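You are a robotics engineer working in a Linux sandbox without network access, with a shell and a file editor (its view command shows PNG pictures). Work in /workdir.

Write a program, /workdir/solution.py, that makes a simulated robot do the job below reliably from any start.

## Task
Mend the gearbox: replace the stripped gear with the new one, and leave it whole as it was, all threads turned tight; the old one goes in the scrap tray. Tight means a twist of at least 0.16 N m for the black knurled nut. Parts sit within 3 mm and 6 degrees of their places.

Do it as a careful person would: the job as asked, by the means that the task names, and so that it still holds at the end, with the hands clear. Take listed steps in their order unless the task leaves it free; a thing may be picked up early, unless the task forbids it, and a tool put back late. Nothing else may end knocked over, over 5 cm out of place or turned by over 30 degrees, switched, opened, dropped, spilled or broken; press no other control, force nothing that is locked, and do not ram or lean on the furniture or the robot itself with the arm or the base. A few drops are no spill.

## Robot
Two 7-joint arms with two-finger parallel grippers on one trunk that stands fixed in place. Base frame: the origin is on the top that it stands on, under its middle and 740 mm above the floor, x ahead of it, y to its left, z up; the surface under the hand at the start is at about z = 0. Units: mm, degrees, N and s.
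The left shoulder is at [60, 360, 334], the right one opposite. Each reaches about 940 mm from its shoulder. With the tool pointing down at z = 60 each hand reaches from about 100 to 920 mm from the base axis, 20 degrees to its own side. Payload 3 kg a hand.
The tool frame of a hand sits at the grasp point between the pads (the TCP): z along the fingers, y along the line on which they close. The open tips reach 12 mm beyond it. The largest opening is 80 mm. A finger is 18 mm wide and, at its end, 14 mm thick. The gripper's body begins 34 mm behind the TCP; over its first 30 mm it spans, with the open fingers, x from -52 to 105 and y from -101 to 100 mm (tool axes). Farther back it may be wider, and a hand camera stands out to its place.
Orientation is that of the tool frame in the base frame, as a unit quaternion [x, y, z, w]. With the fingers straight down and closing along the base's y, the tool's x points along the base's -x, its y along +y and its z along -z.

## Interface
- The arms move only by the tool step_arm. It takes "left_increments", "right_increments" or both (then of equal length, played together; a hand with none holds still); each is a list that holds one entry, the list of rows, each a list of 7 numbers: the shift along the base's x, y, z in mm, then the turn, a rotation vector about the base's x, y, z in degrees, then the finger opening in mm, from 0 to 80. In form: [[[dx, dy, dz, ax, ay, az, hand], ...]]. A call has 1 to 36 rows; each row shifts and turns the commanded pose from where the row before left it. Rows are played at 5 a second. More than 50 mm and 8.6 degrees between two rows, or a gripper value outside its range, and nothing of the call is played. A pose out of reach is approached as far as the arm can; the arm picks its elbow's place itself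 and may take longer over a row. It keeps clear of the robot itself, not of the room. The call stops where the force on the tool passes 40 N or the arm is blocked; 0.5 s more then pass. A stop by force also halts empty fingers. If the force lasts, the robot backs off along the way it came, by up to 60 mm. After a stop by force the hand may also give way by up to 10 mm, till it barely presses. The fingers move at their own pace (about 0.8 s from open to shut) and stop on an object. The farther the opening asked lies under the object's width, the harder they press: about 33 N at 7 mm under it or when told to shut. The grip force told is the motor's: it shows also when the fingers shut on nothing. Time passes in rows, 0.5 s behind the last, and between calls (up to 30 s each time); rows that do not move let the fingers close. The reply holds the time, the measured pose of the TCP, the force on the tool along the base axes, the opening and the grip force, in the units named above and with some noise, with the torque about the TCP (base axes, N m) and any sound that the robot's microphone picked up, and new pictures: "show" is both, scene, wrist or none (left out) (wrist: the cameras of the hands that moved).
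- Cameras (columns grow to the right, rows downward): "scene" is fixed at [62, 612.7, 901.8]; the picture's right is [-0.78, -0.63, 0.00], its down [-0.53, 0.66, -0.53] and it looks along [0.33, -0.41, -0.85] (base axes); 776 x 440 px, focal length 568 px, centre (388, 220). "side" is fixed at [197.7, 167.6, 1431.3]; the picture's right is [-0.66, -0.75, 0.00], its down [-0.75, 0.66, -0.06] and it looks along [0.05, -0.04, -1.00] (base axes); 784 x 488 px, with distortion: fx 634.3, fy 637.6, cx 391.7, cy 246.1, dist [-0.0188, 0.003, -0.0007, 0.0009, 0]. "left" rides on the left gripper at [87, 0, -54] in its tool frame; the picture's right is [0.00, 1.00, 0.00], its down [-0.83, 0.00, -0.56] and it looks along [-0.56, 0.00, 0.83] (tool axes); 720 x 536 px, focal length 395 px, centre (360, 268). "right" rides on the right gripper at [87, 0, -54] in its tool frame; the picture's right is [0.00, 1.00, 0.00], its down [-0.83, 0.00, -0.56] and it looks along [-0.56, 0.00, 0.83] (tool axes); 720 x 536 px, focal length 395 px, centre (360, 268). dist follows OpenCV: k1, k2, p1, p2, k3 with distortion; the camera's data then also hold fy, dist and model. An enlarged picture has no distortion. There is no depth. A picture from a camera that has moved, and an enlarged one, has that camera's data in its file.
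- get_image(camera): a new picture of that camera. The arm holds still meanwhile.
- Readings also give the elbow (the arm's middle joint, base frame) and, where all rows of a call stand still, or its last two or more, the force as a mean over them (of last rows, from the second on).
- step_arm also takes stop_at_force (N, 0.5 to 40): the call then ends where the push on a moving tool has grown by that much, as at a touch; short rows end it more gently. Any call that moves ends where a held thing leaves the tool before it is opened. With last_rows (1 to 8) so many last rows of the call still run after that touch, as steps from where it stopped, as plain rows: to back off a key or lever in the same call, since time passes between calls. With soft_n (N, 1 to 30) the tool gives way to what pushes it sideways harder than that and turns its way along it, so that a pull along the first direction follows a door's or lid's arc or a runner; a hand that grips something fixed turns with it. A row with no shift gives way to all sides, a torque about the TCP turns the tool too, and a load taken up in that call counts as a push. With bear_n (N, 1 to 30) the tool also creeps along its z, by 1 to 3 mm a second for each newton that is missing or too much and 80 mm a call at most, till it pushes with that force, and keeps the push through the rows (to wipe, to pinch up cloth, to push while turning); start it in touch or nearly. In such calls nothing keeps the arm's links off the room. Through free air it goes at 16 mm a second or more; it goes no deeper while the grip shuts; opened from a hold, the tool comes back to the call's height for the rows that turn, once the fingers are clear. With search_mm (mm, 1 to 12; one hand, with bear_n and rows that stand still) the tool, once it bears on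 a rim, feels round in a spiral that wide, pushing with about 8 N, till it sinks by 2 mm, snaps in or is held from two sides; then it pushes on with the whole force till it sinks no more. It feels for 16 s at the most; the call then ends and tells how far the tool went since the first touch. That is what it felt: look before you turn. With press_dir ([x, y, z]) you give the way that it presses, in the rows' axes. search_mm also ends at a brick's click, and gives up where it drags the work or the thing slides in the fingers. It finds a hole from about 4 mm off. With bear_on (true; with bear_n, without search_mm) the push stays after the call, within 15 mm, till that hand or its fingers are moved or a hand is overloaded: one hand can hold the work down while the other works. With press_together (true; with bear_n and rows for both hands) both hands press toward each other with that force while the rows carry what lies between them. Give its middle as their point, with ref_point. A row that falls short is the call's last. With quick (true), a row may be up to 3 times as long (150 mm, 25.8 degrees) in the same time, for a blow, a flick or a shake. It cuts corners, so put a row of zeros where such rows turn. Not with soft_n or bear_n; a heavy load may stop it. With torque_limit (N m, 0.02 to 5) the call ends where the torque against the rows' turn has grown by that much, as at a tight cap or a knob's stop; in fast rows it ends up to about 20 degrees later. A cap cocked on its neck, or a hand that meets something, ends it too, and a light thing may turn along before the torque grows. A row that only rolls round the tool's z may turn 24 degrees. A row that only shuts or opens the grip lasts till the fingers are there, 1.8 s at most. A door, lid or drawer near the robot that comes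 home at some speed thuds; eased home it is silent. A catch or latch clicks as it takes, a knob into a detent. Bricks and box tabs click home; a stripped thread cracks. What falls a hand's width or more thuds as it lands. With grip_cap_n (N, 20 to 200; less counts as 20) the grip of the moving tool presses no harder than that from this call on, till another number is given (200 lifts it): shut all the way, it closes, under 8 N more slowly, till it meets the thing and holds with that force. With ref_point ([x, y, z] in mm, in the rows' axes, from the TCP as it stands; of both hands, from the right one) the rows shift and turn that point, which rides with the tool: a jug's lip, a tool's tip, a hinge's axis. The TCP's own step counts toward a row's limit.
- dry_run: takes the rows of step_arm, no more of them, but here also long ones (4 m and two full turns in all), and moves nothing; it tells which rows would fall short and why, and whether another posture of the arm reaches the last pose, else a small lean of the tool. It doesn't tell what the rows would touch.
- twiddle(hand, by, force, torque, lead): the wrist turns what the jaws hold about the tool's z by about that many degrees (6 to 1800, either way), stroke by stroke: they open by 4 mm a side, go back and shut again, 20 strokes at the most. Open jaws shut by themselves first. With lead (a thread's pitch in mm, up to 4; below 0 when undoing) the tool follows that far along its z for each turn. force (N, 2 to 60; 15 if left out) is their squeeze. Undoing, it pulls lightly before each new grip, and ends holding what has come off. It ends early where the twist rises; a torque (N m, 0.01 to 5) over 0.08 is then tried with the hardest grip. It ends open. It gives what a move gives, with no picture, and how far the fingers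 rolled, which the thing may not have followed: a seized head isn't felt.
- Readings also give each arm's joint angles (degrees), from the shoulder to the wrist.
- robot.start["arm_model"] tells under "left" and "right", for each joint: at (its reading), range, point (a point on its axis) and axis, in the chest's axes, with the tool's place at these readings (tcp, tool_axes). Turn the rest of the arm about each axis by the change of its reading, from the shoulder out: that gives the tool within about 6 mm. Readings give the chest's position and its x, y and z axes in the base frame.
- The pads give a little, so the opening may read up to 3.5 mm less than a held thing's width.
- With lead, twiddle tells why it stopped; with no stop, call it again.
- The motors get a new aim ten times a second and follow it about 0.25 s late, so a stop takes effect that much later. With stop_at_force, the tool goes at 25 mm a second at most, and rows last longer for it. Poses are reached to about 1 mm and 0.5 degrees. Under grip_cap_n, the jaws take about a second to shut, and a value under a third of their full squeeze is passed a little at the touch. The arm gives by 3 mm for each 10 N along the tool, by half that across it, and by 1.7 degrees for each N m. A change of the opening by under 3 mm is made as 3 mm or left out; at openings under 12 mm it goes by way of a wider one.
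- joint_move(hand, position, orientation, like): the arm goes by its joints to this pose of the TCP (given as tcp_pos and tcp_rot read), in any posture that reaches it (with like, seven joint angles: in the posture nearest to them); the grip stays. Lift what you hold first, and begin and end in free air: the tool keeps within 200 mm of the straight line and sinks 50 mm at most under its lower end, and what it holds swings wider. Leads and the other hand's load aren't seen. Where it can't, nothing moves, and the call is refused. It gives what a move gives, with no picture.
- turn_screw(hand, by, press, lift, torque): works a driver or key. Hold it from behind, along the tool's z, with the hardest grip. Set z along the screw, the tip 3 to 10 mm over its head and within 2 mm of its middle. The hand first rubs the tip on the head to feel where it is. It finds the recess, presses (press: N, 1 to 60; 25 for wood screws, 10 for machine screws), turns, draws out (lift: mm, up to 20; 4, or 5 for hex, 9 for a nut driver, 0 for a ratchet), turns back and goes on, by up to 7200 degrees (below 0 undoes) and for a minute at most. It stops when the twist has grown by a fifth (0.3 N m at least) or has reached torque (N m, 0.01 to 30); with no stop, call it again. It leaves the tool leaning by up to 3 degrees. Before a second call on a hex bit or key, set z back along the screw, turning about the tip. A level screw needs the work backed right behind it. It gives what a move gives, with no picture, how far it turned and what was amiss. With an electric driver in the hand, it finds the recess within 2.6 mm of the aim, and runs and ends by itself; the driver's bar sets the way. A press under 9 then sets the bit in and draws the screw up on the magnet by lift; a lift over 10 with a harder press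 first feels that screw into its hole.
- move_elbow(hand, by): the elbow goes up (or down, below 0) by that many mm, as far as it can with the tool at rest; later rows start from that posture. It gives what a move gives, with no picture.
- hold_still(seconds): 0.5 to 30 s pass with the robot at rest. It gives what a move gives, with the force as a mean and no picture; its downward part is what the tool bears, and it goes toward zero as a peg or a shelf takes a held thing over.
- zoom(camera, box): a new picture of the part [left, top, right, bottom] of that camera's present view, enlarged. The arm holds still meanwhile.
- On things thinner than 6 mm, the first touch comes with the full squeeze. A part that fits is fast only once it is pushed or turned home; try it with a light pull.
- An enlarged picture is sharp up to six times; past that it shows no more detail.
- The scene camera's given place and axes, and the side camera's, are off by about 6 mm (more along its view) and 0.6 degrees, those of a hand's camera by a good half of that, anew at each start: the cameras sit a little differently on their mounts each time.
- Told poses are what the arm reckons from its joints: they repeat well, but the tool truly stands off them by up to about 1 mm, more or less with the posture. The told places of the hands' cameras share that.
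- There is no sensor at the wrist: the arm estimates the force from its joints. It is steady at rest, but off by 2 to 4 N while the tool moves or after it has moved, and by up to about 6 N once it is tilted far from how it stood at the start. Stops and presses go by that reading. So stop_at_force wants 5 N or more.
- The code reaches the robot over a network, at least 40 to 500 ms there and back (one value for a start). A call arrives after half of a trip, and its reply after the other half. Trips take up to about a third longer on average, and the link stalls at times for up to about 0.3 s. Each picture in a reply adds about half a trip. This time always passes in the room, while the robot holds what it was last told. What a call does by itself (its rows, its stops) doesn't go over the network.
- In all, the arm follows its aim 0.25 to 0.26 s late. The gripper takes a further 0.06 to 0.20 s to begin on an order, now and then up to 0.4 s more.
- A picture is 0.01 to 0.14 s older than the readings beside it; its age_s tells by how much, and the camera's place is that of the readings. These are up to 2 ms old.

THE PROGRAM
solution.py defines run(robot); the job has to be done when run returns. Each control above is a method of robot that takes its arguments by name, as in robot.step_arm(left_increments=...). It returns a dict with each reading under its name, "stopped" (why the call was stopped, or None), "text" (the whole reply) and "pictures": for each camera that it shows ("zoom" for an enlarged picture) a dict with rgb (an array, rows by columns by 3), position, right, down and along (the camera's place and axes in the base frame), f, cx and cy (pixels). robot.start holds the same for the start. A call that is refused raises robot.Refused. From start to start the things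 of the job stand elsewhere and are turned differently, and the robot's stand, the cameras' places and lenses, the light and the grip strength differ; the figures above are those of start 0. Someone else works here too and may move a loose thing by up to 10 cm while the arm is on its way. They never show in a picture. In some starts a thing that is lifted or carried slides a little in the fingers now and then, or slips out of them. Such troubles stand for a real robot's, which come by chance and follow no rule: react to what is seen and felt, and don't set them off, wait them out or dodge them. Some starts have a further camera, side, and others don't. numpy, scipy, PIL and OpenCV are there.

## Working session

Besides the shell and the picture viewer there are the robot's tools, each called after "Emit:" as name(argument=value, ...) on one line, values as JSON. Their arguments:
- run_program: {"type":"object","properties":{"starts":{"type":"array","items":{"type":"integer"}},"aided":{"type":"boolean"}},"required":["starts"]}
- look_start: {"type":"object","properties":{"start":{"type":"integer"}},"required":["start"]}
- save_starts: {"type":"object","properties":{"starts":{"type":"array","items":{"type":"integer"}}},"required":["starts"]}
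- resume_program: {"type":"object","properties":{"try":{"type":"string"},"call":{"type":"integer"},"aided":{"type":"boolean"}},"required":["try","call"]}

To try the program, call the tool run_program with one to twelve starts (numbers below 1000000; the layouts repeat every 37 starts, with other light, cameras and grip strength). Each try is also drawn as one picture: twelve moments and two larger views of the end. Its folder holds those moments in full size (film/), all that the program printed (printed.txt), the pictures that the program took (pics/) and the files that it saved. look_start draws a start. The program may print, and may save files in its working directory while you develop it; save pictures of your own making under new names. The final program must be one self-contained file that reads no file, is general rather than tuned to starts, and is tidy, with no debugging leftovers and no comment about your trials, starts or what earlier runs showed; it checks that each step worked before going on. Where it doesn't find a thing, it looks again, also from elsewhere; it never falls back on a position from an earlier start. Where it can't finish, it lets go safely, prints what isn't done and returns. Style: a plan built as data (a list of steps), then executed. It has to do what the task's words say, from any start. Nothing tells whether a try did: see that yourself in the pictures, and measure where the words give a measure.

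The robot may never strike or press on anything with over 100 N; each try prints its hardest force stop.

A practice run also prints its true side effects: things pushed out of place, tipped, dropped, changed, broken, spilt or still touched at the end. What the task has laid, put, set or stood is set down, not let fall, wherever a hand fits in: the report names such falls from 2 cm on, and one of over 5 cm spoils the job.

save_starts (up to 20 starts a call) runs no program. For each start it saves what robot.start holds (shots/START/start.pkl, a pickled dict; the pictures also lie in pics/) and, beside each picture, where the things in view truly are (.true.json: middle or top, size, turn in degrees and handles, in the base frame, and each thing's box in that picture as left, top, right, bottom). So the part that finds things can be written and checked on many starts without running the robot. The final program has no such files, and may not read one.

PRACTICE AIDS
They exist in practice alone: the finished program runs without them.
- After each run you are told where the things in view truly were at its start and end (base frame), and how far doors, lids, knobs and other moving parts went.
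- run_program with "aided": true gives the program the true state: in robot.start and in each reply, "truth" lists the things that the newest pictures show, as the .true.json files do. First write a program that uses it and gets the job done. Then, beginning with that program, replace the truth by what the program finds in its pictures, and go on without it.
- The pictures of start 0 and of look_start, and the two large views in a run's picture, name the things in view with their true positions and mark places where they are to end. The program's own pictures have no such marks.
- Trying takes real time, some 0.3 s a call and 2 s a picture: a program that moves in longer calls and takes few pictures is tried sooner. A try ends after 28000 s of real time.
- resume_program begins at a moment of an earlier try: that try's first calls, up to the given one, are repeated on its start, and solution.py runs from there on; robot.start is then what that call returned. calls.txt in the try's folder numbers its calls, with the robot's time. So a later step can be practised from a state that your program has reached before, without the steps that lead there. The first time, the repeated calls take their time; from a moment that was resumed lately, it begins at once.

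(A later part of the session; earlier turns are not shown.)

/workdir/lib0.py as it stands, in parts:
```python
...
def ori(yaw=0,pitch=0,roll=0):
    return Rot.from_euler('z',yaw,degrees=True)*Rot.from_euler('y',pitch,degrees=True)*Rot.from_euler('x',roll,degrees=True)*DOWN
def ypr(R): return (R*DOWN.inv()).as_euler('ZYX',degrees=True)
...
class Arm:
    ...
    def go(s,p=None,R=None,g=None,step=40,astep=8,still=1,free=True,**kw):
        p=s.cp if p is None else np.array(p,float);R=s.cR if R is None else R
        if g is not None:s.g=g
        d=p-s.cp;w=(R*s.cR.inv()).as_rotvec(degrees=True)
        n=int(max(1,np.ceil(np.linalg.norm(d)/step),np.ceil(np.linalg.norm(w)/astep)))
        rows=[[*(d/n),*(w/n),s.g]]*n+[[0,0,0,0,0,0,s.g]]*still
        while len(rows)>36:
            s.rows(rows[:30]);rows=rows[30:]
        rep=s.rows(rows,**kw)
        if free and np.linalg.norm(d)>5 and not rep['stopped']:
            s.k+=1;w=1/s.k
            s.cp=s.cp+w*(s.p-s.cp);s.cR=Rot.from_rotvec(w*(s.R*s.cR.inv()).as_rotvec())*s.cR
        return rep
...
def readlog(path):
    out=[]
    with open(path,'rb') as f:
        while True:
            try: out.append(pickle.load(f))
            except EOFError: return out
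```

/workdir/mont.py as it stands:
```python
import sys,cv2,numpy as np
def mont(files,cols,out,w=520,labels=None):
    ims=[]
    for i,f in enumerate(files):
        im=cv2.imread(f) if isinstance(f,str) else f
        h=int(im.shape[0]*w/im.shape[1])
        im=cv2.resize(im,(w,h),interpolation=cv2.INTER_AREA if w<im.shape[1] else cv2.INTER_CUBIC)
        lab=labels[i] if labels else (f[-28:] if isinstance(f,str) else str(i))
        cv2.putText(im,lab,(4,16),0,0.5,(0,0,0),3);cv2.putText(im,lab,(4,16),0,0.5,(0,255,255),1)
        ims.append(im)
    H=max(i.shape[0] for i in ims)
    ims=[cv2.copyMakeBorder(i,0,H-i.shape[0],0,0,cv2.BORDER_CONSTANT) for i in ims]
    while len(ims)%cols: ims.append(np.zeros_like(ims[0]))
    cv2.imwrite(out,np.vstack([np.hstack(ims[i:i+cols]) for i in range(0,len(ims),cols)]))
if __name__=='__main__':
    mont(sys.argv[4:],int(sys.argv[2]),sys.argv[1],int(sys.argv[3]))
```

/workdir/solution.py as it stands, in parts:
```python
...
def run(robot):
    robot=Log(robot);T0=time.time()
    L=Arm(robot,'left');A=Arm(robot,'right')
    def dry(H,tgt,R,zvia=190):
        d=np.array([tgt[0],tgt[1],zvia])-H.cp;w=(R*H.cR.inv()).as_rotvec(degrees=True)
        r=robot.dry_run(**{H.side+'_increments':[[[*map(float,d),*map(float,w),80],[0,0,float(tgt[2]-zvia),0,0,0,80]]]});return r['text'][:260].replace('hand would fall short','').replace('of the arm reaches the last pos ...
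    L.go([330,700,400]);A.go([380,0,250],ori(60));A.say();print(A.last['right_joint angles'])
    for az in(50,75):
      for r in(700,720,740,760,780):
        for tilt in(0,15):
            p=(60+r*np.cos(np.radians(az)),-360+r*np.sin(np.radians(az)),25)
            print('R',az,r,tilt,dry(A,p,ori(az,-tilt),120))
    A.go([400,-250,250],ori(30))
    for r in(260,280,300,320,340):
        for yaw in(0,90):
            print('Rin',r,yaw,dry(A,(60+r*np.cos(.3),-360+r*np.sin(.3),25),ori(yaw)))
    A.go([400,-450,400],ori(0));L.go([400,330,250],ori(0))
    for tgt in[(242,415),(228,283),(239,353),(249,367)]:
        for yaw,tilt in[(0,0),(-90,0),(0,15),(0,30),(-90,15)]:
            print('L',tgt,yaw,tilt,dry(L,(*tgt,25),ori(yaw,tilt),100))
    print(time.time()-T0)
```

Emit:
run_program(starts=[0], aided=true)

```text
start 0: the program ran to its end; ended at 24 s after 55 calls; force stops 0; side effects: none; picture: runs/008_start0/film.png
truly, at the start (base frame, mm): gearbox frame middle [377.0, 104.0, 72.0], turned -70.0 degrees; blue gear middle [362.0, 146.0, 85.0], turned -70.0 degrees; new gear middle [242.0, 415.0, 21.0], turned -9.0 degrees; green gear middle [382.0, 90.0, 103.0], turned -70.0 degrees; yellow output gear middle [392.0, 62.0, 119.0], turned -70.0 degrees; clear gear cover middle [377.0, 104.0, 120.0], turned -70.0 degrees; black knurled nut middle [349.0, 182.0, 132.0], turned -70.0 degrees; black knurled nut middle [405.0, 26.0, 132.0], turned -70.0 degrees; stripped gear middle [372.0, 118.0, 94.0], turned -70.0 degrees; scrap top [416.0, -145.0, 16.0], turned -90.0 degrees; gearbox repair leaflet middle [618.0, 189.0, 133.0], turned -89.0 degrees; scrap tray middle [416.0, -145.0, 25.0], turned -90.0 degrees; gearbox repair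 kit board middle [350.0, 150.0, 6.0], turned -90.0 degrees
truly, at the end (base frame, mm): gearbox frame middle [377.0, 104.0, 72.0], turned -70.0 degrees; blue gear middle [362.0, 146.0, 85.0], turned -70.0 degrees; new gear middle [242.0, 415.0, 21.0], turned -9.0 degrees; green gear middle [382.0, 90.0, 103.0], turned -70.0 degrees; yellow output gear middle [392.0, 62.0, 119.0], turned -70.0 degrees; clear gear cover middle [377.0, 104.0, 120.0], turned -70.0 degrees; black knurled nut middle [349.0, 182.0, 132.0], turned -70.0 degrees; black knurled nut middle [405.0, 26.0, 132.0], turned -70.0 degrees; stripped gear middle [372.0, 118.0, 94.0], turned -70.0 degrees; scrap top [416.0, -145.0, 16.0], turned -90.0 degrees; gearbox repair leaflet middle [618.0, 189.0, 133.0], turned -89.0 degrees; gearbox repair kit board middle [350.0, 150.0, 6.0], turned -90.0 degrees; teal t-shirt middle [323.0, 627.0, 45.0], its own corners (two of the hem, then the upper outer ends) [[333.0, 621.0, 55.0], [339.0, 712.0, 1.0], [344.0, 643.0, 1.0], [203.0, 665.0, 1.0]], the middle of its top edge [288.0, 643.0, 4.0], 13% lying open; yellow cloth middle [310.0, -348.0, 20.0], its own corners [[200.0, -310.0, 1.0], [305.0, -362.0, 1.0], [354.0, -429.0, 1.0], [317.0, -285.0, 1.0]], 20% lying open
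body; short by 58.0 mm and 4.0 degrees; no clear posture reaches the last pose from here; it does with the tool turned by [-10.0, 11.0, 3.0] degrees about the base axes)
L (228, 283) 0 30 every row is in reach
L (228, 283) -90 15 left : row 1, 2 (row 1: the arm would meet the robot's body; short by 88.0 mm and 34.0 degrees; no clear posture reaches the last pose from here; it does with the tool turned by [0.0, 14.0, 4.0] degrees about the base axes)
L (239, 353) 0 0 left : row 1, 2 (row 1: the arm would meet the robot's body; short by 119.0 mm and 0.0 degrees; no clear posture reaches the last pose from here; it does with the tool turned by [-21.0, 21.0, 0.0] degrees about the base axes)
L (239, 353) -90 0 left : row 1, 2 (row 1: the arm would meet the robot's body; short by 119.0 mm and 49.0 degrees; no clear posture reaches the last pose from here; it does with the tool turned by [0.0, 30.0, 0.0] degrees about the base axes)
L (239, 353) 0 15 left : row 1, 2 (row 1: the arm would meet the robot's body; short by 79.0 mm and 5.0 degrees; no clear posture reaches the last pose from here; it does with the tool turned by [-10.0, 11.0, 3.0] degrees about the base axes)
L (239, 353) 0 30 every row is in reach
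L (239, 353) -90 15 left : row 1, 2 (row 1: the arm would meet the robot's body; short by 101.0 mm and 41.0 degrees; no clear posture reaches the last pose from here; it does with the tool turned by [0.0, 29.0, 8.0] degrees about the base axes)
L (249, 367) 0 0 left : row 1, 2 (row 1: the arm would meet the robot's body; short by 112.0 mm and 0.0 degrees; no clear posture reaches the last pose from here; it does with the tool turned by [-21.0, 21.0, 0.0] degrees about the base axes)
L (249, 367) -90 0 left : row 1, 2 (row 1: the arm would meet the robot's body; short by 112.0 mm and 47.0 degrees; no clear posture reaches the last pose from here; it does with the tool turned by [0.0, 15.0, 0.0] degrees about the base axes)
L (249, 367) 0 15 left : row 1, 2 (row 1: the arm would meet the robot's body; short by 66.0 mm and 5.0 degrees; no clear posture reaches the last pose from here; it does with the tool turned by [-14.0, 0.0, 4.0] degrees about the base axes)
L (249, 367) 0 30 every row is in reach
L (249, 367) -90 15 left : row 1, 2 (row 1: the arm would meet the robot's body; short by 93.0 mm and 39.0 degrees; no clear posture reaches the last pose from here; it does with the tool turned by [0.0, 14.0, 4.0] degrees about the base axes)
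37.38680362701416
```

```bash
cd /workdir; cat $(ls -d runs/* | tail -1)/printed.txt | cut -c1-260
```

```text
[2]  t=5.6 p=[380.3  -0.2 250.8] d=[ 0.15 -0.1   0.4 ] ypr=[59.9  -0.24 -0.27] F=[0.5, 0.8, -0.9] M=[0.04, 0.07, 0.05] op=80.0 gf=0.1 stop=None 
[35.5, -5.2, 12.8, 137.6, 1.3, 47.3, -12.5]
R 50 700 0 every row is in reach
R 50 700 15 every row is in reach
R 50 720 0 every row is in reach
R 50 720 15 every row is in reach
R 50 740 0 every row is in reach
R 50 740 15 every row is in reach
R 50 760 0 every row is in reach
R 50 760 15 every row is in reach
R 50 780 0 every row is in reach
R 50 780 15 every row is in reach
R 75 700 0 right : row 2 (row 2: the arm would meet the robot's body; short by 94.0 mm and 0.0 degrees; no clear posture reaches the last pose from here; it does with the tool turned by [8.0, 29.0, 0.0] degrees about the base axes)
R 75 700 15 right : row 1, 2 (row 1: the arm would meet the robot's body; short by 7.0 mm and 0.0 degrees; no clear posture reaches the last pose from here; it does with the tool turned by [-15.0, 25.0, 5.0] degrees about the base axes)
R 75 720 0 right : row 1, 2 (row 1: the arm would meet the other arm; short by 12.0 mm and 0.0 degrees; no clear posture reaches the last pose from here; it does with the tool turned by [8.0, 29.0, 0.0] degrees about the base axes)
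R 75 720 15 right : row 1, 2 (row 1: the arm would meet the robot's body; short by 8.0 mm and 0.0 degrees; no clear posture reaches the last pose from here; it does with the tool turned by [7.0, 28.0, 8.0] degrees about the base axes)
R 75 740 0 right : row 1, 2 (row 1: the arm would meet the other arm; short by 12.0 mm and 0.0 degrees; no clear posture reaches the last pose from here; it does with the tool turned by [4.0, 14.0, 0.0] degrees about the base axes)
R 75 740 15 right : row 1, 2 (row 1: the arm would meet the other arm; short by 19.0 mm and 1.0 degrees; no clear posture reaches the last pose from here; it does with the tool turned by [7.0, 28.0, 8.0] degrees about the base axes)
R 75 760 0 right : row 1, 2 (row 1: the arm would meet the other arm; short by 10.0 mm and 0.0 degrees; no clear posture reaches the last pose from here; it does with the tool turned by [13.0, 8.0, 0.0] degrees about the base axes)
R 75 760 15 right : row 2 (row 2: the arm would meet the robot's body; short by 94.0 mm and 0.0 degrees; no clear posture reaches the last pose from here; it does with the tool turned by [-8.0, 13.0, 3.0] degrees about the base axes)
R 75 780 0 every row is in reach
R 75 780 15 right : row 2 (row 2: the arm would meet the robot's body; short by 25.0 mm and 0.0 degrees; no clear posture reaches the last pose from here; it does with the tool turned by [4.0, 14.0, 4.0] degrees about the base axes)
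Rin 260 0 right : row 2 (row 2: the arm would meet the robot's body; short by 126.0 mm and 0.0 degrees; another posture OK)
Rin 260 90 right : row 2 (row 2: the arm would meet the robot's body; short by 125.0 mm and 0.0 degrees; another posture OK)
Rin 280 0 every row is in reach
Rin 280 90 every row is in reach
Rin 300 0 every row is in reach
Rin 300 90 every row is in reach
Rin 320 0 every row is in reach
Rin 320 90 every row is in reach
Rin 340 0 every row is in reach
Rin 340 90 every row is in reach
L (242, 415) 0 0 left : row 1, 2 (row 1: the arm would meet the robot's body; short by 126.0 mm and 0.0 degrees; no clear posture reaches the last pose from here; it does with the tool turned by [-11.0, 11.0, 0.0] degrees about the base axes)
L (242, 415) -90 0 left : row 1, 2 (row 1: the arm would meet the robot's body; short by 125.0 mm and 48.0 degrees; no clear posture reaches the last pose from here; it does with the tool turned by [0.0, 15.0, 0.0] degrees about the base axes)
L (242, 415) 0 15 left : row 1, 2 (row 1: the arm would meet the robot's body; short by 77.0 mm and 5.0 degrees; another posture OK)
L (242, 415) 0 30 every row is in reach
L (242, 415) -90 15 left : row 1, 2 (row 1: the arm would meet the robot's body; short by 109.0 mm and 42.0 degrees; no clear posture reaches the last pose from here; it does with the tool turned by [0.0, 29.0, 8.0] degrees about the base axes)
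L (228, 283) 0 0 left : row 1, 2 (row 1: the arm would meet the robot's body; short by 125.0 mm and 0.0 degrees; no clear posture reaches the last pose from here; it does with the tool turned by [0.0, 30.0, 0.0] degrees about the base axes)
L (228, 283) -90 0 left : row 1, 2 (row 1: the arm would meet the robot's body; short by 113.0 mm and 44.0 degrees; no clear posture reaches the last pose from here; it does with the tool turned by [11.0, 11.0, 0.0] degrees about the base axes)
L (228, 283) 0 15 left : row 1, 2 (row 1: the arm would meet the robot's body; short by 58.0 mm and 4.0 degrees; no clear posture reaches the last pose from here; it does with the tool turned by [-10.0, 11.0, 3.0] degrees about the base axes)
L (228, 283) 0 30 every row is in reach
L (228, 283) -90 15 left : row 1, 2 (row 1: the arm would meet the robot's body; short by 88.0 mm and 34.0 degrees; no clear posture reaches the last pose from here; it does with the tool turned by [0.0, 14.0, 4.0] degrees about the base axes)
L (239, 353) 0 0 left : row 1, 2 (row 1: the arm would meet the robot's body; short by 119.0 mm and 0.0 degrees; no clear posture reaches the last pose from here; it does with the tool turned by [-21.0, 21.0, 0.0] degrees about the base axes)
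L (239, 353) -90 0 left : row 1, 2 (row 1: the arm would meet the robot's body; short by 119.0 mm and 49.0 degrees; no clear posture reaches the last pose from here; it does with the tool turned by [0.0, 30.0, 0.0] degrees about the base axes)
L (239, 353) 0 15 left : row 1, 2 (row 1: the arm would meet the robot's body; short by 79.0 mm and 5.0 degrees; no clear posture reaches the last pose from here; it does with the tool turned by [-10.0, 11.0, 3.0] degrees about the base axes)
L (239, 353) 0 30 every row is in reach
L (239, 353) -90 15 left : row 1, 2 (row 1: the arm would meet the robot's body; short by 101.0 mm and 41.0 degrees; no clear posture reaches the last pose from here; it does with the tool turned by [0.0, 29.0, 8.0] degrees about the base axes)
L (249, 367) 0 0 left : row 1, 2 (row 1: the arm would meet the robot's body; short by 112.0 mm and 0.0 degrees; no clear posture reaches the last pose from here; it does with the tool turned by [-21.0, 21.0, 0.0] degrees about the base axes)
L (249, 367) -90 0 left : row 1, 2 (row 1: the arm would meet the robot's body; short by 112.0 mm and 47.0 degrees; no clear posture reaches the last pose from here; it does with the tool turned by [0.0, 15.0, 0.0] degrees about the base axes)
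L (249, 367) 0 15 left : row 1, 2 (row 1: the arm would meet the robot's body; short by 66.0 mm and 5.0 degrees; no clear posture reaches the last pose from here; it does with the tool turned by [-14.0, 0.0, 4.0] degrees about the base axes)
L (249, 367) 0 30 every row is in reach
L (249, 367) -90 15 left : row 1, 2 (row 1: the arm would meet the robot's body; short by 93.0 mm and 39.0 degrees; no clear posture reaches the last pose from here; it does with the tool turned by [0.0, 14.0, 4.0] degrees about the base axes)
37.38680362701416
```

```bash
cd /workdir; python3 - <<'E'
s=open('/workdir/solution.py').read()
a=s.index("    L.go([330,700")
s=s[:a]+'''    L.go([380,620,420]);A.go([380,0,250],ori(90));A.go([380,150,200],ori(170))
    def short(t):
        if 'every row' in t:return 'OK'
        import re
        m=re.search(r'row (\\d): (.*?); short by ([\\d.]+)',t);return f"r{m.group(1)}:{m.group(2)[-9:]}:{m.group(3)}"
    for tgt in[(242,415),(228,283),(239,353),(249,367),(236,315),(221,300),(221,360),(226,273),(221,207),(225,-24),(200,330),(280,420),(240,450)]:
        o=[]
        for yaw in(90,135,180,215):
            o.append(f"{yaw}="+short(dry(A,(*tgt,25),ori(yaw),90)))
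        az=np.degrees(np.arctan2(tgt[1]+360,tgt[0]-60))
        if tgt[1]>400:
          for t in(10,20):
            o.append(f"lean{t}="+short(dry(A,(*tgt,25),Rot.from_rotvec(t*np.array([np.sin(np.radians(az)),-np.cos(np.radians(az)),0]),degrees=True)*ori(180),90)))
            o.append(f"pitch{t}="+short(dry(A,(*tgt,25),ori(az+180,t),90)))
        print(tgt,*o)
'''
open('/workdir/solution.py','w').write(s)
E
```

```text
(no output)
```

Emit:
run_program(starts=[0], aided=true)

```text
start 0: the program ran to its end; ended at 23 s after 67 calls; force stops 0; side effects: none; picture: runs/009_start0/film.png
truly, at the start (base frame, mm): gearbox frame middle [377.0, 104.0, 72.0], turned -70.0 degrees; blue gear middle [362.0, 146.0, 85.0], turned -70.0 degrees; new gear middle [242.0, 415.0, 21.0], turned -9.0 degrees; green gear middle [382.0, 90.0, 103.0], turned -70.0 degrees; yellow output gear middle [392.0, 62.0, 119.0], turned -70.0 degrees; clear gear cover middle [377.0, 104.0, 120.0], turned -70.0 degrees; black knurled nut middle [349.0, 182.0, 132.0], turned -70.0 degrees; black knurled nut middle [405.0, 26.0, 132.0], turned -70.0 degrees; stripped gear middle [372.0, 118.0, 94.0], turned -70.0 degrees; scrap top [416.0, -145.0, 16.0], turned -90.0 degrees; gearbox repair leaflet middle [618.0, 189.0, 133.0], turned -89.0 degrees; scrap tray middle [416.0, -145.0, 25.0], turned -90.0 degrees; gearbox repair kit board middle [350.0, 150.0, 6.0], turned -90.0 degrees
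truly, at the end (base frame, mm): gearbox frame middle [377.0, 104.0, 72.0], turned -70.0 degrees; blue gear middle [362.0, 146.0, 85.0], turned -70.0 degrees; new gear middle [242.0, 415.0, 21.0], turned -9.0 degrees; green gear middle [382.0, 90.0, 103.0], turned -70.0 degrees; yellow output gear middle [392.0, 62.0, 119.0], turned -70.0 degrees; clear gear cover middle [377.0, 104.0, 120.0], turned -70.0 degrees; black knurled nut middle [349.0, 182.0, 132.0], turned -70.0 degrees; black knurled nut middle [405.0, 26.0, 132.0], turned -70.0 degrees; stripped gear middle [372.0, 118.0, 94.0], turned -70.0 degrees; scrap top [416.0, -145.0, 16.0], turned -90.0 degrees; gearbox repair kit board middle [350.0, 150.0, 6.0], turned -90.0 degrees; gearbox repair leaflet middle [618.0, 189.0, 133.0], turned -89.0 degrees; scrap tray middle [416.0, -145.0, 25.0], turned -90.0 degrees; teal t-shirt middle [323.0, 627.0, 45.0], its own corners (two of the hem, then the upper outer ends) [[333.0, 621.0, 55.0], [339.0, 712.0, 1.0], [344.0, 643.0, 1.0], [203.0, 665.0, 1.0]], the middle of its top edge [288.0, 643.0, 4.0], 13% lying open
(242, 415) 90=r1:ot's body:50.0 135=r1:other arm:11.0 180=r1:other arm:11.0 215=r1:other arm:11.0 lean10=OK pitch10=r1:other arm:19.0 lean20=OK pitch20=r1:ot's body:36.0
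(228, 283) 90=r1:other arm:23.0 135=OK 180=OK 215=r1:ot's body:7.0
(239, 353) 90=r1:ot's body:36.0 135=OK 180=OK 215=OK
(249, 367) 90=r1:ot's body:36.0 135=OK 180=OK 215=OK
(236, 315) 90=r1:ot's body:23.0 135=OK 180=OK 215=OK
(221, 300) 90=r1:ot's body:24.0 135=OK 180=OK 215=r1:ot's body:15.0
(221, 360) 90=r1:ot's body:56.0 135=r1:other arm:12.0 180=r1:other arm:12.0 215=r1:other arm:12.0
(226, 273) 90=r1:other arm:10.0 135=OK 180=OK 215=r1:ot's body:8.0
(221, 207) 90=OK 135=OK 180=OK 215=OK
(225, -24) 90=OK 135=OK 180=OK 215=OK
(200, 330) 90=r1:ot's body:54.0 135=r1:ot's body:22.0 180=r1:ot's body:23.0 215=r1:ot's body:33.0
(280, 420) 90=r1:stretched:4.0 135=r1:stretched:4.0 180=r1:stretched:5.0 215=r1:stretched:6.0 lean10=OK pitch10=OK lean20=OK pitch20=OK
(240, 450) 90=r1:other arm:47.0 135=r1:other arm:50.0 180=r1:other arm:50.0 215=r1:other arm:50.0 lean10=r1:other arm:12.0 pitch10=r1:other arm:21.0 lean20=r2:ot's body:22.0 pitch20=r2:ot's body:46.0
```

```bash
cd /workdir; cat $(ls -d runs/* | tail -1)/printed.txt | cut -c1-260 > /dev/null
```

```text
(no output)
```

```bash
cd /workdir
python3 - <<'E'
s=open('/workdir/lib0.py').read()
a=s.index("        d=p-s.cp;w=");b=s.index("        while len(rows)>36")
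s=s[:a]+'''        d=p-s.cp
        def un(R,pos):
            y,pi,ro=ypr(R);mid=np.degrees(np.arctan2(pos[1]+360,pos[0]-60))+45 if s.side=='right' else np.degrees(np.arctan2(pos[1]-360,pos[0]-60))-45
            return np.array([(y-mid+180)%360-180+mid,pi,ro])
        e0,e1=un(s.cR,s.cp),un(R,p)
        n=int(max(1,np.ceil(np.linalg.norm(d)/step),np.ceil(np.linalg.norm(e1-e0)/astep)))
        Rs=[ori(*(e0+(e1-e0)*i/n)) for i in range(n+1)]
        rows=[[*(d/n),*(Rs[i+1]*Rs[i].inv()).as_rotvec(degrees=True),s.g] for i in range(n)]+[[0,0,0,0,0,0,s.g]]*still
'''+s[b:]
open('/workdir/lib0.py','w').write(s)
s=open('/workdir/runs/007_start1/solution.py').read()
a=s.index("    for tgt,R in");b=s.index("    c=np.array([308")
s=s[:a]+s[b:]
s=s.replace("L.go([380,560,430])","L.go([380,620,420])").replace("[(0,230,0),(0,230,180),(0,230,90),(0,190,90),(0,190,180),(0,190,0),(0,190,270)]","[(0,230,0),(0,190,0),(0,190,90),(0,230,90),(0,230,180),(0,190,180),(0,190,250)]")
open('/workdir/solution.py','w').write(s)
E
```

```text
(no output)
```

Emit:
run_program(starts=[1], aided=true)

```text
start 1: the program crashed; ended at 158 s after 71 calls; force stops 1, the hardest at 41 N; side effects: none; picture: runs/010_start1/film.png
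truly, at the start (base frame, mm): gearbox frame middle [308.0, 27.0, 72.0], turned -106.0 degrees; blue gear middle [321.0, 70.0, 85.0], turned -106.0 degrees; new gear middle [228.0, 283.0, 21.0], turned -112.0 degrees; green gear middle [304.0, 13.0, 103.0], turned -106.0 degrees; yellow output gear middle [296.0, -16.0, 119.0], turned -106.0 degrees; clear gear cover middle [308.0, 27.0, 120.0], turned -106.0 degrees; black knurled nut middle [332.0, 107.0, 132.0], turned -106.0 degrees; black knurled nut middle [285.0, -53.0, 132.0], turned -106.0 degrees; stripped gear middle [313.0, 41.0, 94.0], turned -106.0 degrees; scrap top [403.0, -270.0, 16.0], turned -90.0 degrees; gearbox repair leaflet middle [595.0, 18.0, 133.0], turned -91.0 degrees; scrap tray middle [403.0, -270.0, 25.0], turned -90.0 degrees; teal t-shirt middle [323.0, 527.0, 45.0], its own corners (two of the hem, then the upper outer ends) [[333.0, 521.0, 55.0], [339.0, 612.0, 1.0], [344.0, 543.0, 1.0], [203.0, 565.0, 1.0]], the middle of its top edge [288.0, 543.0, 4.0], 13% lying open; gearbox repair kit board middle [337.0, 24.0, 6.0], turned -90.0 degrees
truly, at the end (base frame, mm): gearbox frame middle [296.0, -4.0, 72.0], turned -75.0 degrees; blue gear middle [284.0, 40.0, 85.0], turned -76.0 degrees; new gear middle [228.0, 283.0, 21.0], turned -112.0 degrees; green gear middle [300.0, -18.0, 103.0], turned -74.0 degrees; yellow output gear middle [308.0, -47.0, 118.0], turned -74.0 degrees; clear gear cover middle [296.0, -4.0, 120.0], turned -75.0 degrees; black knurled nut middle [339.0, -182.0, 20.0], turned 20.0 degrees; black knurled nut middle [318.0, -84.0, 133.0], turned -58.0 degrees; stripped gear middle [292.0, 11.0, 94.0], turned -74.0 degrees; scrap top [403.0, -271.0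, 16.0], turned -90.0 degrees; gearbox repair kit board middle [337.0, 24.0, 6.0], turned -90.0 degrees; scrap tray middle [403.0, -271.0, 24.0], turned -90.0 degrees; gearbox repair leaflet middle [595.0, 18.0, 133.0], turned -91.0 degrees; teal t-shirt middle [323.0, 527.0, 45.0], its own corners (two of the hem, then the upper outer ends) [[333.0, 521.0, 55.0], [339.0, 612.0, 1.0], [344.0, 543.0, 1.0], [203.0, 565.0, 1.0]], the middle of its top edge [288.0, 543.0, 4.0], 13% lying open; yellow cloth middle [310.0, -448.0, 20.0], its own corners [[200.0, -410.0, 1.0], [305.0, -462.0, 1.0], [354.0, -529.0, 1.0], [317.0, -385.0, 1.0]], 20% lying open
stop=stopped in row 6 (right hand): the force on the tool changed by as much as was asked; the commanded pose now lies on the row's line, as far along as the tool got head pan, tilt: [6.4, 62.5] | stopped in row 6 (right hand): the force on the tool changed by as much as was asked; the commanded pose now lies on the row's line, as far along as the tool got
[61] open t=137.5 p=[ 339.1 -180.7   29.1] d=[ 0.1  0.  -0.1] ypr=[89.84  0.16 -0.  ] F=[-1.4, 0.4, 0.8] M=[-0.02, -0.3, 0.23] op=44.9 gf=0.0 stop=None head pan, tilt: [6.4, 62.5]
     T black knurled nut [338.0, -182.0, 20.0] 20.0 0; black knurled nut [285.0, -52.0, 132.0] -105.0 0;
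real 298.2460129261017
[67] at t=149.1 p=[284.6 -53.  138. ] d=[-0.42 -0.17  0.  ] ypr=[-45.9   -0.32   0.13] F=[-1.8, 0.2, -0.7] M=[0.07, -0.36, 0.1] op=44.9 gf=0.0 stop=None head pan, tilt: [6.4, 62.5]
[68] grip t=151.0 p=[285.1 -52.6 138. ] d=[0.08 0.23 0.  ] ypr=[-45.9   -0.32   0.13] F=[0.3, 2.0, -0.7] M=[0.09, -0.37, 0.12] op=26.1 gf=29.1 stop=None head pan, tilt: [6.4, 62.5]
[69] turn t=154.3 p=[285.2 -52.7 138.8] d=[0.18 0.13 0.05] ypr=[-135.95   -0.15    0.06] F=[-0.1, -1.5, -2.3] M=[0.35, 0.04, 0.04] op=26.1 gf=29.4 stop=None head pan, tilt: [6.4, 62.5]
[71] STOP t=158.3 p=[284.  -43.2 148.9] d=[-1.02  9.63 10.15] ypr=[42.09 -1.17  0.16] F=[-1.5, -1.3, -1.6] M=[-0.01, -0.26, 0.25] op=34.7 gf=0.1 stop=stopped in row 10 (right hand): the force on the tool passed its limit at 41 N (the readings are from after the stop); the commanded pose is now the measured one head pan, tilt: [6.4, 62.5] | stops so far: 1, the hardest at 41 N | stopped in row 10 (right hand): the force on the tool passed its limit at 41 N (the readings are from after the stop); the commanded pose is now the measured one
Traceback (most recent call last):
  File "solution.py", line 27, in run
    A.grip(38);A.rows([[0,0,0,0,0,-22.5,38]]*12)
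               ~~~~~~^^^^^^^^^^^^^^^^^^^^^^^^^^^
  File "/workdir/lib0.py", line 35, in rows
    if rep['stopped'] and 'stop_at_force' not in kw and 'torque_limit' not in kw and 'bear_n' not in kw: s.say('STOP');raise RuntimeError('stop')
                                                                                                                       ^^^^^^^^^^^^^^^^^^^^^^^^^^
RuntimeError: stop
```

```bash
cd /workdir; cat $(ls -d runs/* | tail -1)/printed.txt | sed 's/head pan, tilt: .*//; s/stop=None//; s/black knurled //g' | cut -c1-200 | awk '!(/ grip t=| turn t=/) || n++<14'
```

```text
[1]  t=2.9 p=[379.8 620.8 420.4] d=[-0.1  0.4  0.2] ypr=[ 0.    0.   -0.11] F=[1.0, -0.6, 0.0] M=[0.18, 0.09, -0.02] op=80.0 gf=0.3  
[2]  t=5.6 p=[329.8  -0.3 430. ] d=[-0.1  -0.15 -0.  ] ypr=[-0.25 14.93 -0.15] F=[-1.8, 0.0, -1.8] M=[-0.02, -0.13, 0.3] op=80.0 gf=0.0  
[12] at t=33.2 p=[330.7 106.9 137.7] d=[-0.16  0.1  -0.26] ypr=[-15.98   0.24   0.08] F=[-0.1, 0.9, -0.8] M=[-0.07, -0.03, 0.29] op=44.9 gf=0.0  
[13] grip t=34.5 p=[330.7 107.4 137.8] d=[-0.16  0.6  -0.16] ypr=[-15.98   0.13   0.1 ] F=[-1.0, 3.7, -0.4] M=[-0.06, -0.13, 0.25] op=26.1 gf=29.0  
[14] turn t=37.7 p=[330.2 109.2 138.4] d=[-0.66  2.4  -0.31] ypr=[-105.53    0.32   -0.04] F=[0.1, 5.6, -2.3] M=[0.03, 0.03, 0.15] op=26.1 gf=28.9  
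[17] grip t=43.9 p=[330.9 107.8 138.5] d=[ 0.04  1.   -0.21] ypr=[-15.98   0.13   0.1 ] F=[0.2, 3.6, -1.6] M=[-0.01, -0.11, 0.28] op=26.1 gf=29.2  
[18] turn t=47.1 p=[329.7 106.9 139.2] d=[-1.16  0.1  -0.26] ypr=[-105.69    0.      0.  ] F=[-3.8, 1.9, -2.1] M=[-0.31, -0.04, 0.21] op=26.1 gf=29.5  
[21] grip t=53.1 p=[330.8 107.9 139.7] d=[-0.06  1.1   0.24] ypr=[-15.98   0.02   0.11] F=[1.1, 3.5, -2.6] M=[-0.03, -0.03, -0.01] op=26.1 gf=28.6  
[22] turn t=56.4 p=[329.6 107.1 140.3] d=[-1.26  0.3   0.09] ypr=[-105.69   -0.02   -0.16] F=[-3.7, 1.5, -1.8] M=[-0.24, -0.1, 0.23] op=26.1 gf=29.0  
[25] grip t=62.3 p=[331.  107.7 141.2] d=[0.14 0.9  0.99] ypr=[-16.21   0.05   0.34] F=[1.6, 1.5, -1.2] M=[0.23, -0.09, 0.14] op=26.1 gf=28.6  
[26] turn t=65.7 p=[329.3 106.7 142.2] d=[-1.56 -0.1   1.24] ypr=[-106.01    0.09    0.07] F=[-5.6, -1.9, 1.1] M=[0.0, -0.3, 0.1] op=26.1 gf=29.1  
[29] grip t=71.8 p=[330.3 107.9 142.6] d=[-0.56  1.1   1.64] ypr=[-16.1    0.24   0.08] F=[0.5, 2.6, 0.1] M=[0.18, -0.05, 0.05] op=26.1 gf=28.5  
[30] turn t=75.1 p=[329.6 107.3 143.4] d=[-1.26  0.5   1.69] ypr=[-105.85    0.32   -0.04] F=[-4.7, 2.0, -1.0] M=[-0.11, -0.27, 0.12] op=26.1 gf=29.0  
[33] grip t=81.5 p=[330.7 107.6 144.1] d=[-0.16  0.8   2.39] ypr=[-16.1    0.13   0.1 ] F=[0.1, 3.1, -1.8] M=[-0.16, 0.2, 0.1] op=26.1 gf=29.1  
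[34] turn t=84.7 p=[329.5 106.9 144.5] d=[-1.36  0.1   2.04] ypr=[-106.01   -0.02   -0.16] F=[-3.1, 0.3, -1.0] M=[-0.14, 0.11, 0.07] op=26.1 gf=28.9  
[37] grip t=90.7 p=[330.9 107.3 144.7] d=[0.04 0.5  2.24] ypr=[-16.1    0.11  -0.02] F=[-0.2, 2.4, -0.9] M=[-0.01, -0.14, 0.13] op=26.1 gf=29.1  
[38] turn t=94.1 p=[329.4 106.6 145.3] d=[-1.46 -0.2   2.09] ypr=[-106.01   -0.07    0.09] F=[-2.4, 0.5, -1.3] M=[-0.02, -0.08, 0.1] op=26.1 gf=28.8  
[39] pull t=95.7 p=[329.4 106.6 145.3] d=[-1.46 -0.2   0.69] ypr=[-106.01   -0.16    0.02] F=[-3.5, 1.7, -4.6] M=[-0.05, -0.07, 0.09] op=26.1 gf=29.1  
     T nut [329.0, 108.0, 137.0] -15.0 0; nut [285.0, -52.0, 132.0] -105.0 0;
[46] pull t=108.0 p=[329.5 106.9 147. ] d=[-1.36  0.1   1.64] ypr=[-106.01    0.07   -0.09] F=[-3.6, -0.7, -4.9] M=[0.17, -0.11, 0.13] op=26.1 gf=28.7  
     T nut [329.0, 108.0, 138.0] -105.0 0; nut [285.0, -52.0, 132.0] -105.0 0;
[53] pull t=120.2 p=[330.1 106.8 149.5] d=[-0.76  0.    3.39] ypr=[-106.01   -0.07    0.09] F=[-1.4, -0.7, -1.9] M=[-0.02, -0.2, 0.1] op=26.1 gf=28.6  
     T nut [330.0, 107.0, 140.0] 166.0 0; nut [285.0, -52.0, 132.0] -105.0 0;
[55] up t=123.4 p=[330.8 106.5 165.2] d=[-0.05 -0.27  3.63] ypr=[-106.01   -0.07    0.09] F=[-0.7, 1.1, -3.6] M=[-0.15, 0.0, 0.15] op=26.1 gf=29.0  
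     T gearbox frame [307.0, 28.0, 72.0] -105.0 0; nut [330.0, 107.0, 156.0] 166.0 0; nut [285.0, -52.0, 132.0] -105.0 0;
[60] down nut t=135.2 p=[ 339.  -180.7   29.2] d=[0. 0. 0.] ypr=[89.84  0.16 -0.  ] F=[-2.1, 0.1, 3.3] M=[-0.01, -0.29, 0.23] op=25.7 gf=28.8 stop=stopped in row 6 (right hand): the force on the tool 
[61] open t=137.5 p=[ 339.1 -180.7   29.1] d=[ 0.1  0.  -0.1] ypr=[89.84  0.16 -0.  ] F=[-1.4, 0.4, 0.8] M=[-0.02, -0.3, 0.23] op=44.9 gf=0.0  
     T nut [338.0, -182.0, 20.0] 20.0 0; nut [285.0, -52.0, 132.0] -105.0 0;
real 298.2460129261017
[67] at t=149.1 p=[284.6 -53.  138. ] d=[-0.42 -0.17  0.  ] ypr=[-45.9   -0.32   0.13] F=[-1.8, 0.2, -0.7] M=[0.07, -0.36, 0.1] op=44.9 gf=0.0  
[71] STOP t=158.3 p=[284.  -43.2 148.9] d=[-1.02  9.63 10.15] ypr=[42.09 -1.17  0.16] F=[-1.5, -1.3, -1.6] M=[-0.01, -0.26, 0.25] op=34.7 gf=0.1 stop=stopped in row 10 (right hand): the force on the t
Traceback (most recent call last):
  File "solution.py", line 27, in run
    A.grip(38);A.rows([[0,0,0,0,0,-22.5,38]]*12)
               ~~~~~~^^^^^^^^^^^^^^^^^^^^^^^^^^^
  File "/workdir/lib0.py", line 35, in rows
    if rep['stopped'] and 'stop_at_force' not in kw and 'torque_limit' not in kw and 'bear_n' not in kw: s.say('STOP');raise RuntimeError('stop')
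                                                                                                                       ^^^^^^^^^^^^^^^^^^^^^^^^^^
RuntimeError: stop
```

```bash
cd /workdir; python3 - <<'E'
from lib0 import *
lg=readlog('runs/010_start1/log.pkl')
for i in range(19,38):
    n,kw,r=lg[i]
    print(i,np.array(kw['right_increments'][0]).sum(0)[:6],r['right_tcp_pos'],r['right_ft_force'],r['right_opening'],r['right_joint angles'])
E
ls runs/010_start1/film; python3 mont.py v/a.png 3 620 $(ls runs/010_start1/pics/*right.png | sed -n '2,10p')
```

```text
19 [0. 0. 0. 0. 0. 0.] [330.8, 107.0, 140.5] [-2.2, 0.6, -0.9] 38.2 [13.4, 22.9, 45.9, 128.4, -26.7, 38.4, -175.4]
20 [   0.    0.    0.    0.    0. -270.] [330.1, 106.7, 139.6] [-0.3, 0.0, -1.5] 38.2 [54.1, 15.9, 5.7, 129.5, -2.6, 34.8, 78.1]
21 [0. 0. 0. 0. 0. 0.] [330.8, 107.9, 139.7] [1.1, 3.5, -2.6] 26.1 [54.1, 16.0, 5.8, 129.4, -2.7, 34.7, 77.8]
22 [  0.     0.     0.75   0.     0.   270.  ] [329.6, 107.1, 140.3] [-3.7, 1.5, -1.8] 26.1 [13.8, 22.6, 45.5, 128.5, -26.2, 38.2, -176.2]
23 [0. 0. 0. 0. 0. 0.] [330.6, 107.0, 141.5] [-0.3, 0.5, -2.6] 38.2 [13.7, 22.4, 45.6, 128.6, -26.0, 38.2, -176.0]
24 [   0.    0.    0.    0.    0. -270.] [330.9, 107.2, 141.3] [0.7, -0.5, -1.3] 38.2 [54.2, 15.6, 5.6, 129.7, -2.5, 34.5, 78.3]
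25 [0. 0. 0. 0. 0. 0.] [331.0, 107.7, 141.2] [1.6, 1.5, -1.2] 26.1 [54.1, 15.7, 5.7, 129.6, -2.5, 34.5, 77.9]
26 [  0.     0.     0.75   0.     0.   270.  ] [329.3, 106.7, 142.2] [-5.6, -1.9, 1.1] 26.1 [14.0, 22.2, 45.3, 128.7, -25.9, 38.1, -176.0]
27 [0. 0. 0. 0. 0. 0.] [330.6, 106.8, 141.8] [-2.0, 0.1, -0.9] 38.2 [14.0, 22.3, 45.3, 128.6, -26.0, 38.2, -176.1]
28 [   0.    0.    0.    0.    0. -270.] [330.9, 106.8, 142.5] [-1.0, -1.3, -1.2] 38.2 [54.0, 15.6, 5.8, 129.5, -2.4, 35.1, 78.1]
29 [0. 0. 0. 0. 0. 0.] [330.3, 107.9, 142.6] [0.5, 2.6, 0.1] 26.1 [53.9, 15.6, 5.9, 129.4, -2.5, 35.0, 77.8]
30 [  0.     0.     0.75   0.     0.   270.  ] [329.6, 107.3, 143.4] [-4.7, 2.0, -1.0] 26.1 [13.9, 22.0, 45.4, 128.7, -25.4, 38.0, -176.6]
31 [0. 0. 0. 0. 0. 0.] [329.6, 107.3, 143.3] [-1.7, -0.6, -1.0] 38.2 [13.9, 22.0, 45.5, 128.7, -25.5, 38.0, -176.7]
32 [   0.    0.    0.    0.    0. -270.] [330.5, 107.0, 144.2] [-0.5, 0.6, -1.4] 38.2 [53.9, 15.3, 6.0, 129.5, -2.6, 35.3, 78.3]
33 [0. 0. 0. 0. 0. 0.] [330.7, 107.6, 144.1] [0.1, 3.1, -1.8] 26.1 [53.8, 15.4, 6.1, 129.4, -2.7, 35.2, 77.9]
34 [  0.     0.     0.75   0.     0.   270.  ] [329.5, 106.9, 144.5] [-3.1, 0.3, -1.0] 26.1 [14.2, 21.7, 45.2, 128.7, -24.9, 38.3, -176.7]
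35 [0. 0. 0. 0. 0. 0.] [330.4, 107.0, 144.6] [-1.3, 1.6, -2.4] 38.2 [14.2, 21.8, 45.2, 128.5, -25.0, 38.4, -176.9]
36 [   0.    0.    0.    0.    0. -270.] [330.5, 107.2, 145.1] [-1.3, -0.4, -1.2] 38.2 [53.8, 15.3, 6.0, 129.4, -2.6, 35.5, 78.3]
37 [0. 0. 0. 0. 0. 0.] [330.9, 107.3, 144.7] [-0.2, 2.4, -0.9] 26.1 [53.7, 15.4, 6.1, 129.3, -2.6, 35.4, 77.9]
00_0s.png
01_13s.png
02_28s.png
03_39s.png
04_53s.png
05_67s.png
06_89s.png
07_102s.png
08_114s.png
09_130s.png
10_148s.png
11_158s.png
```

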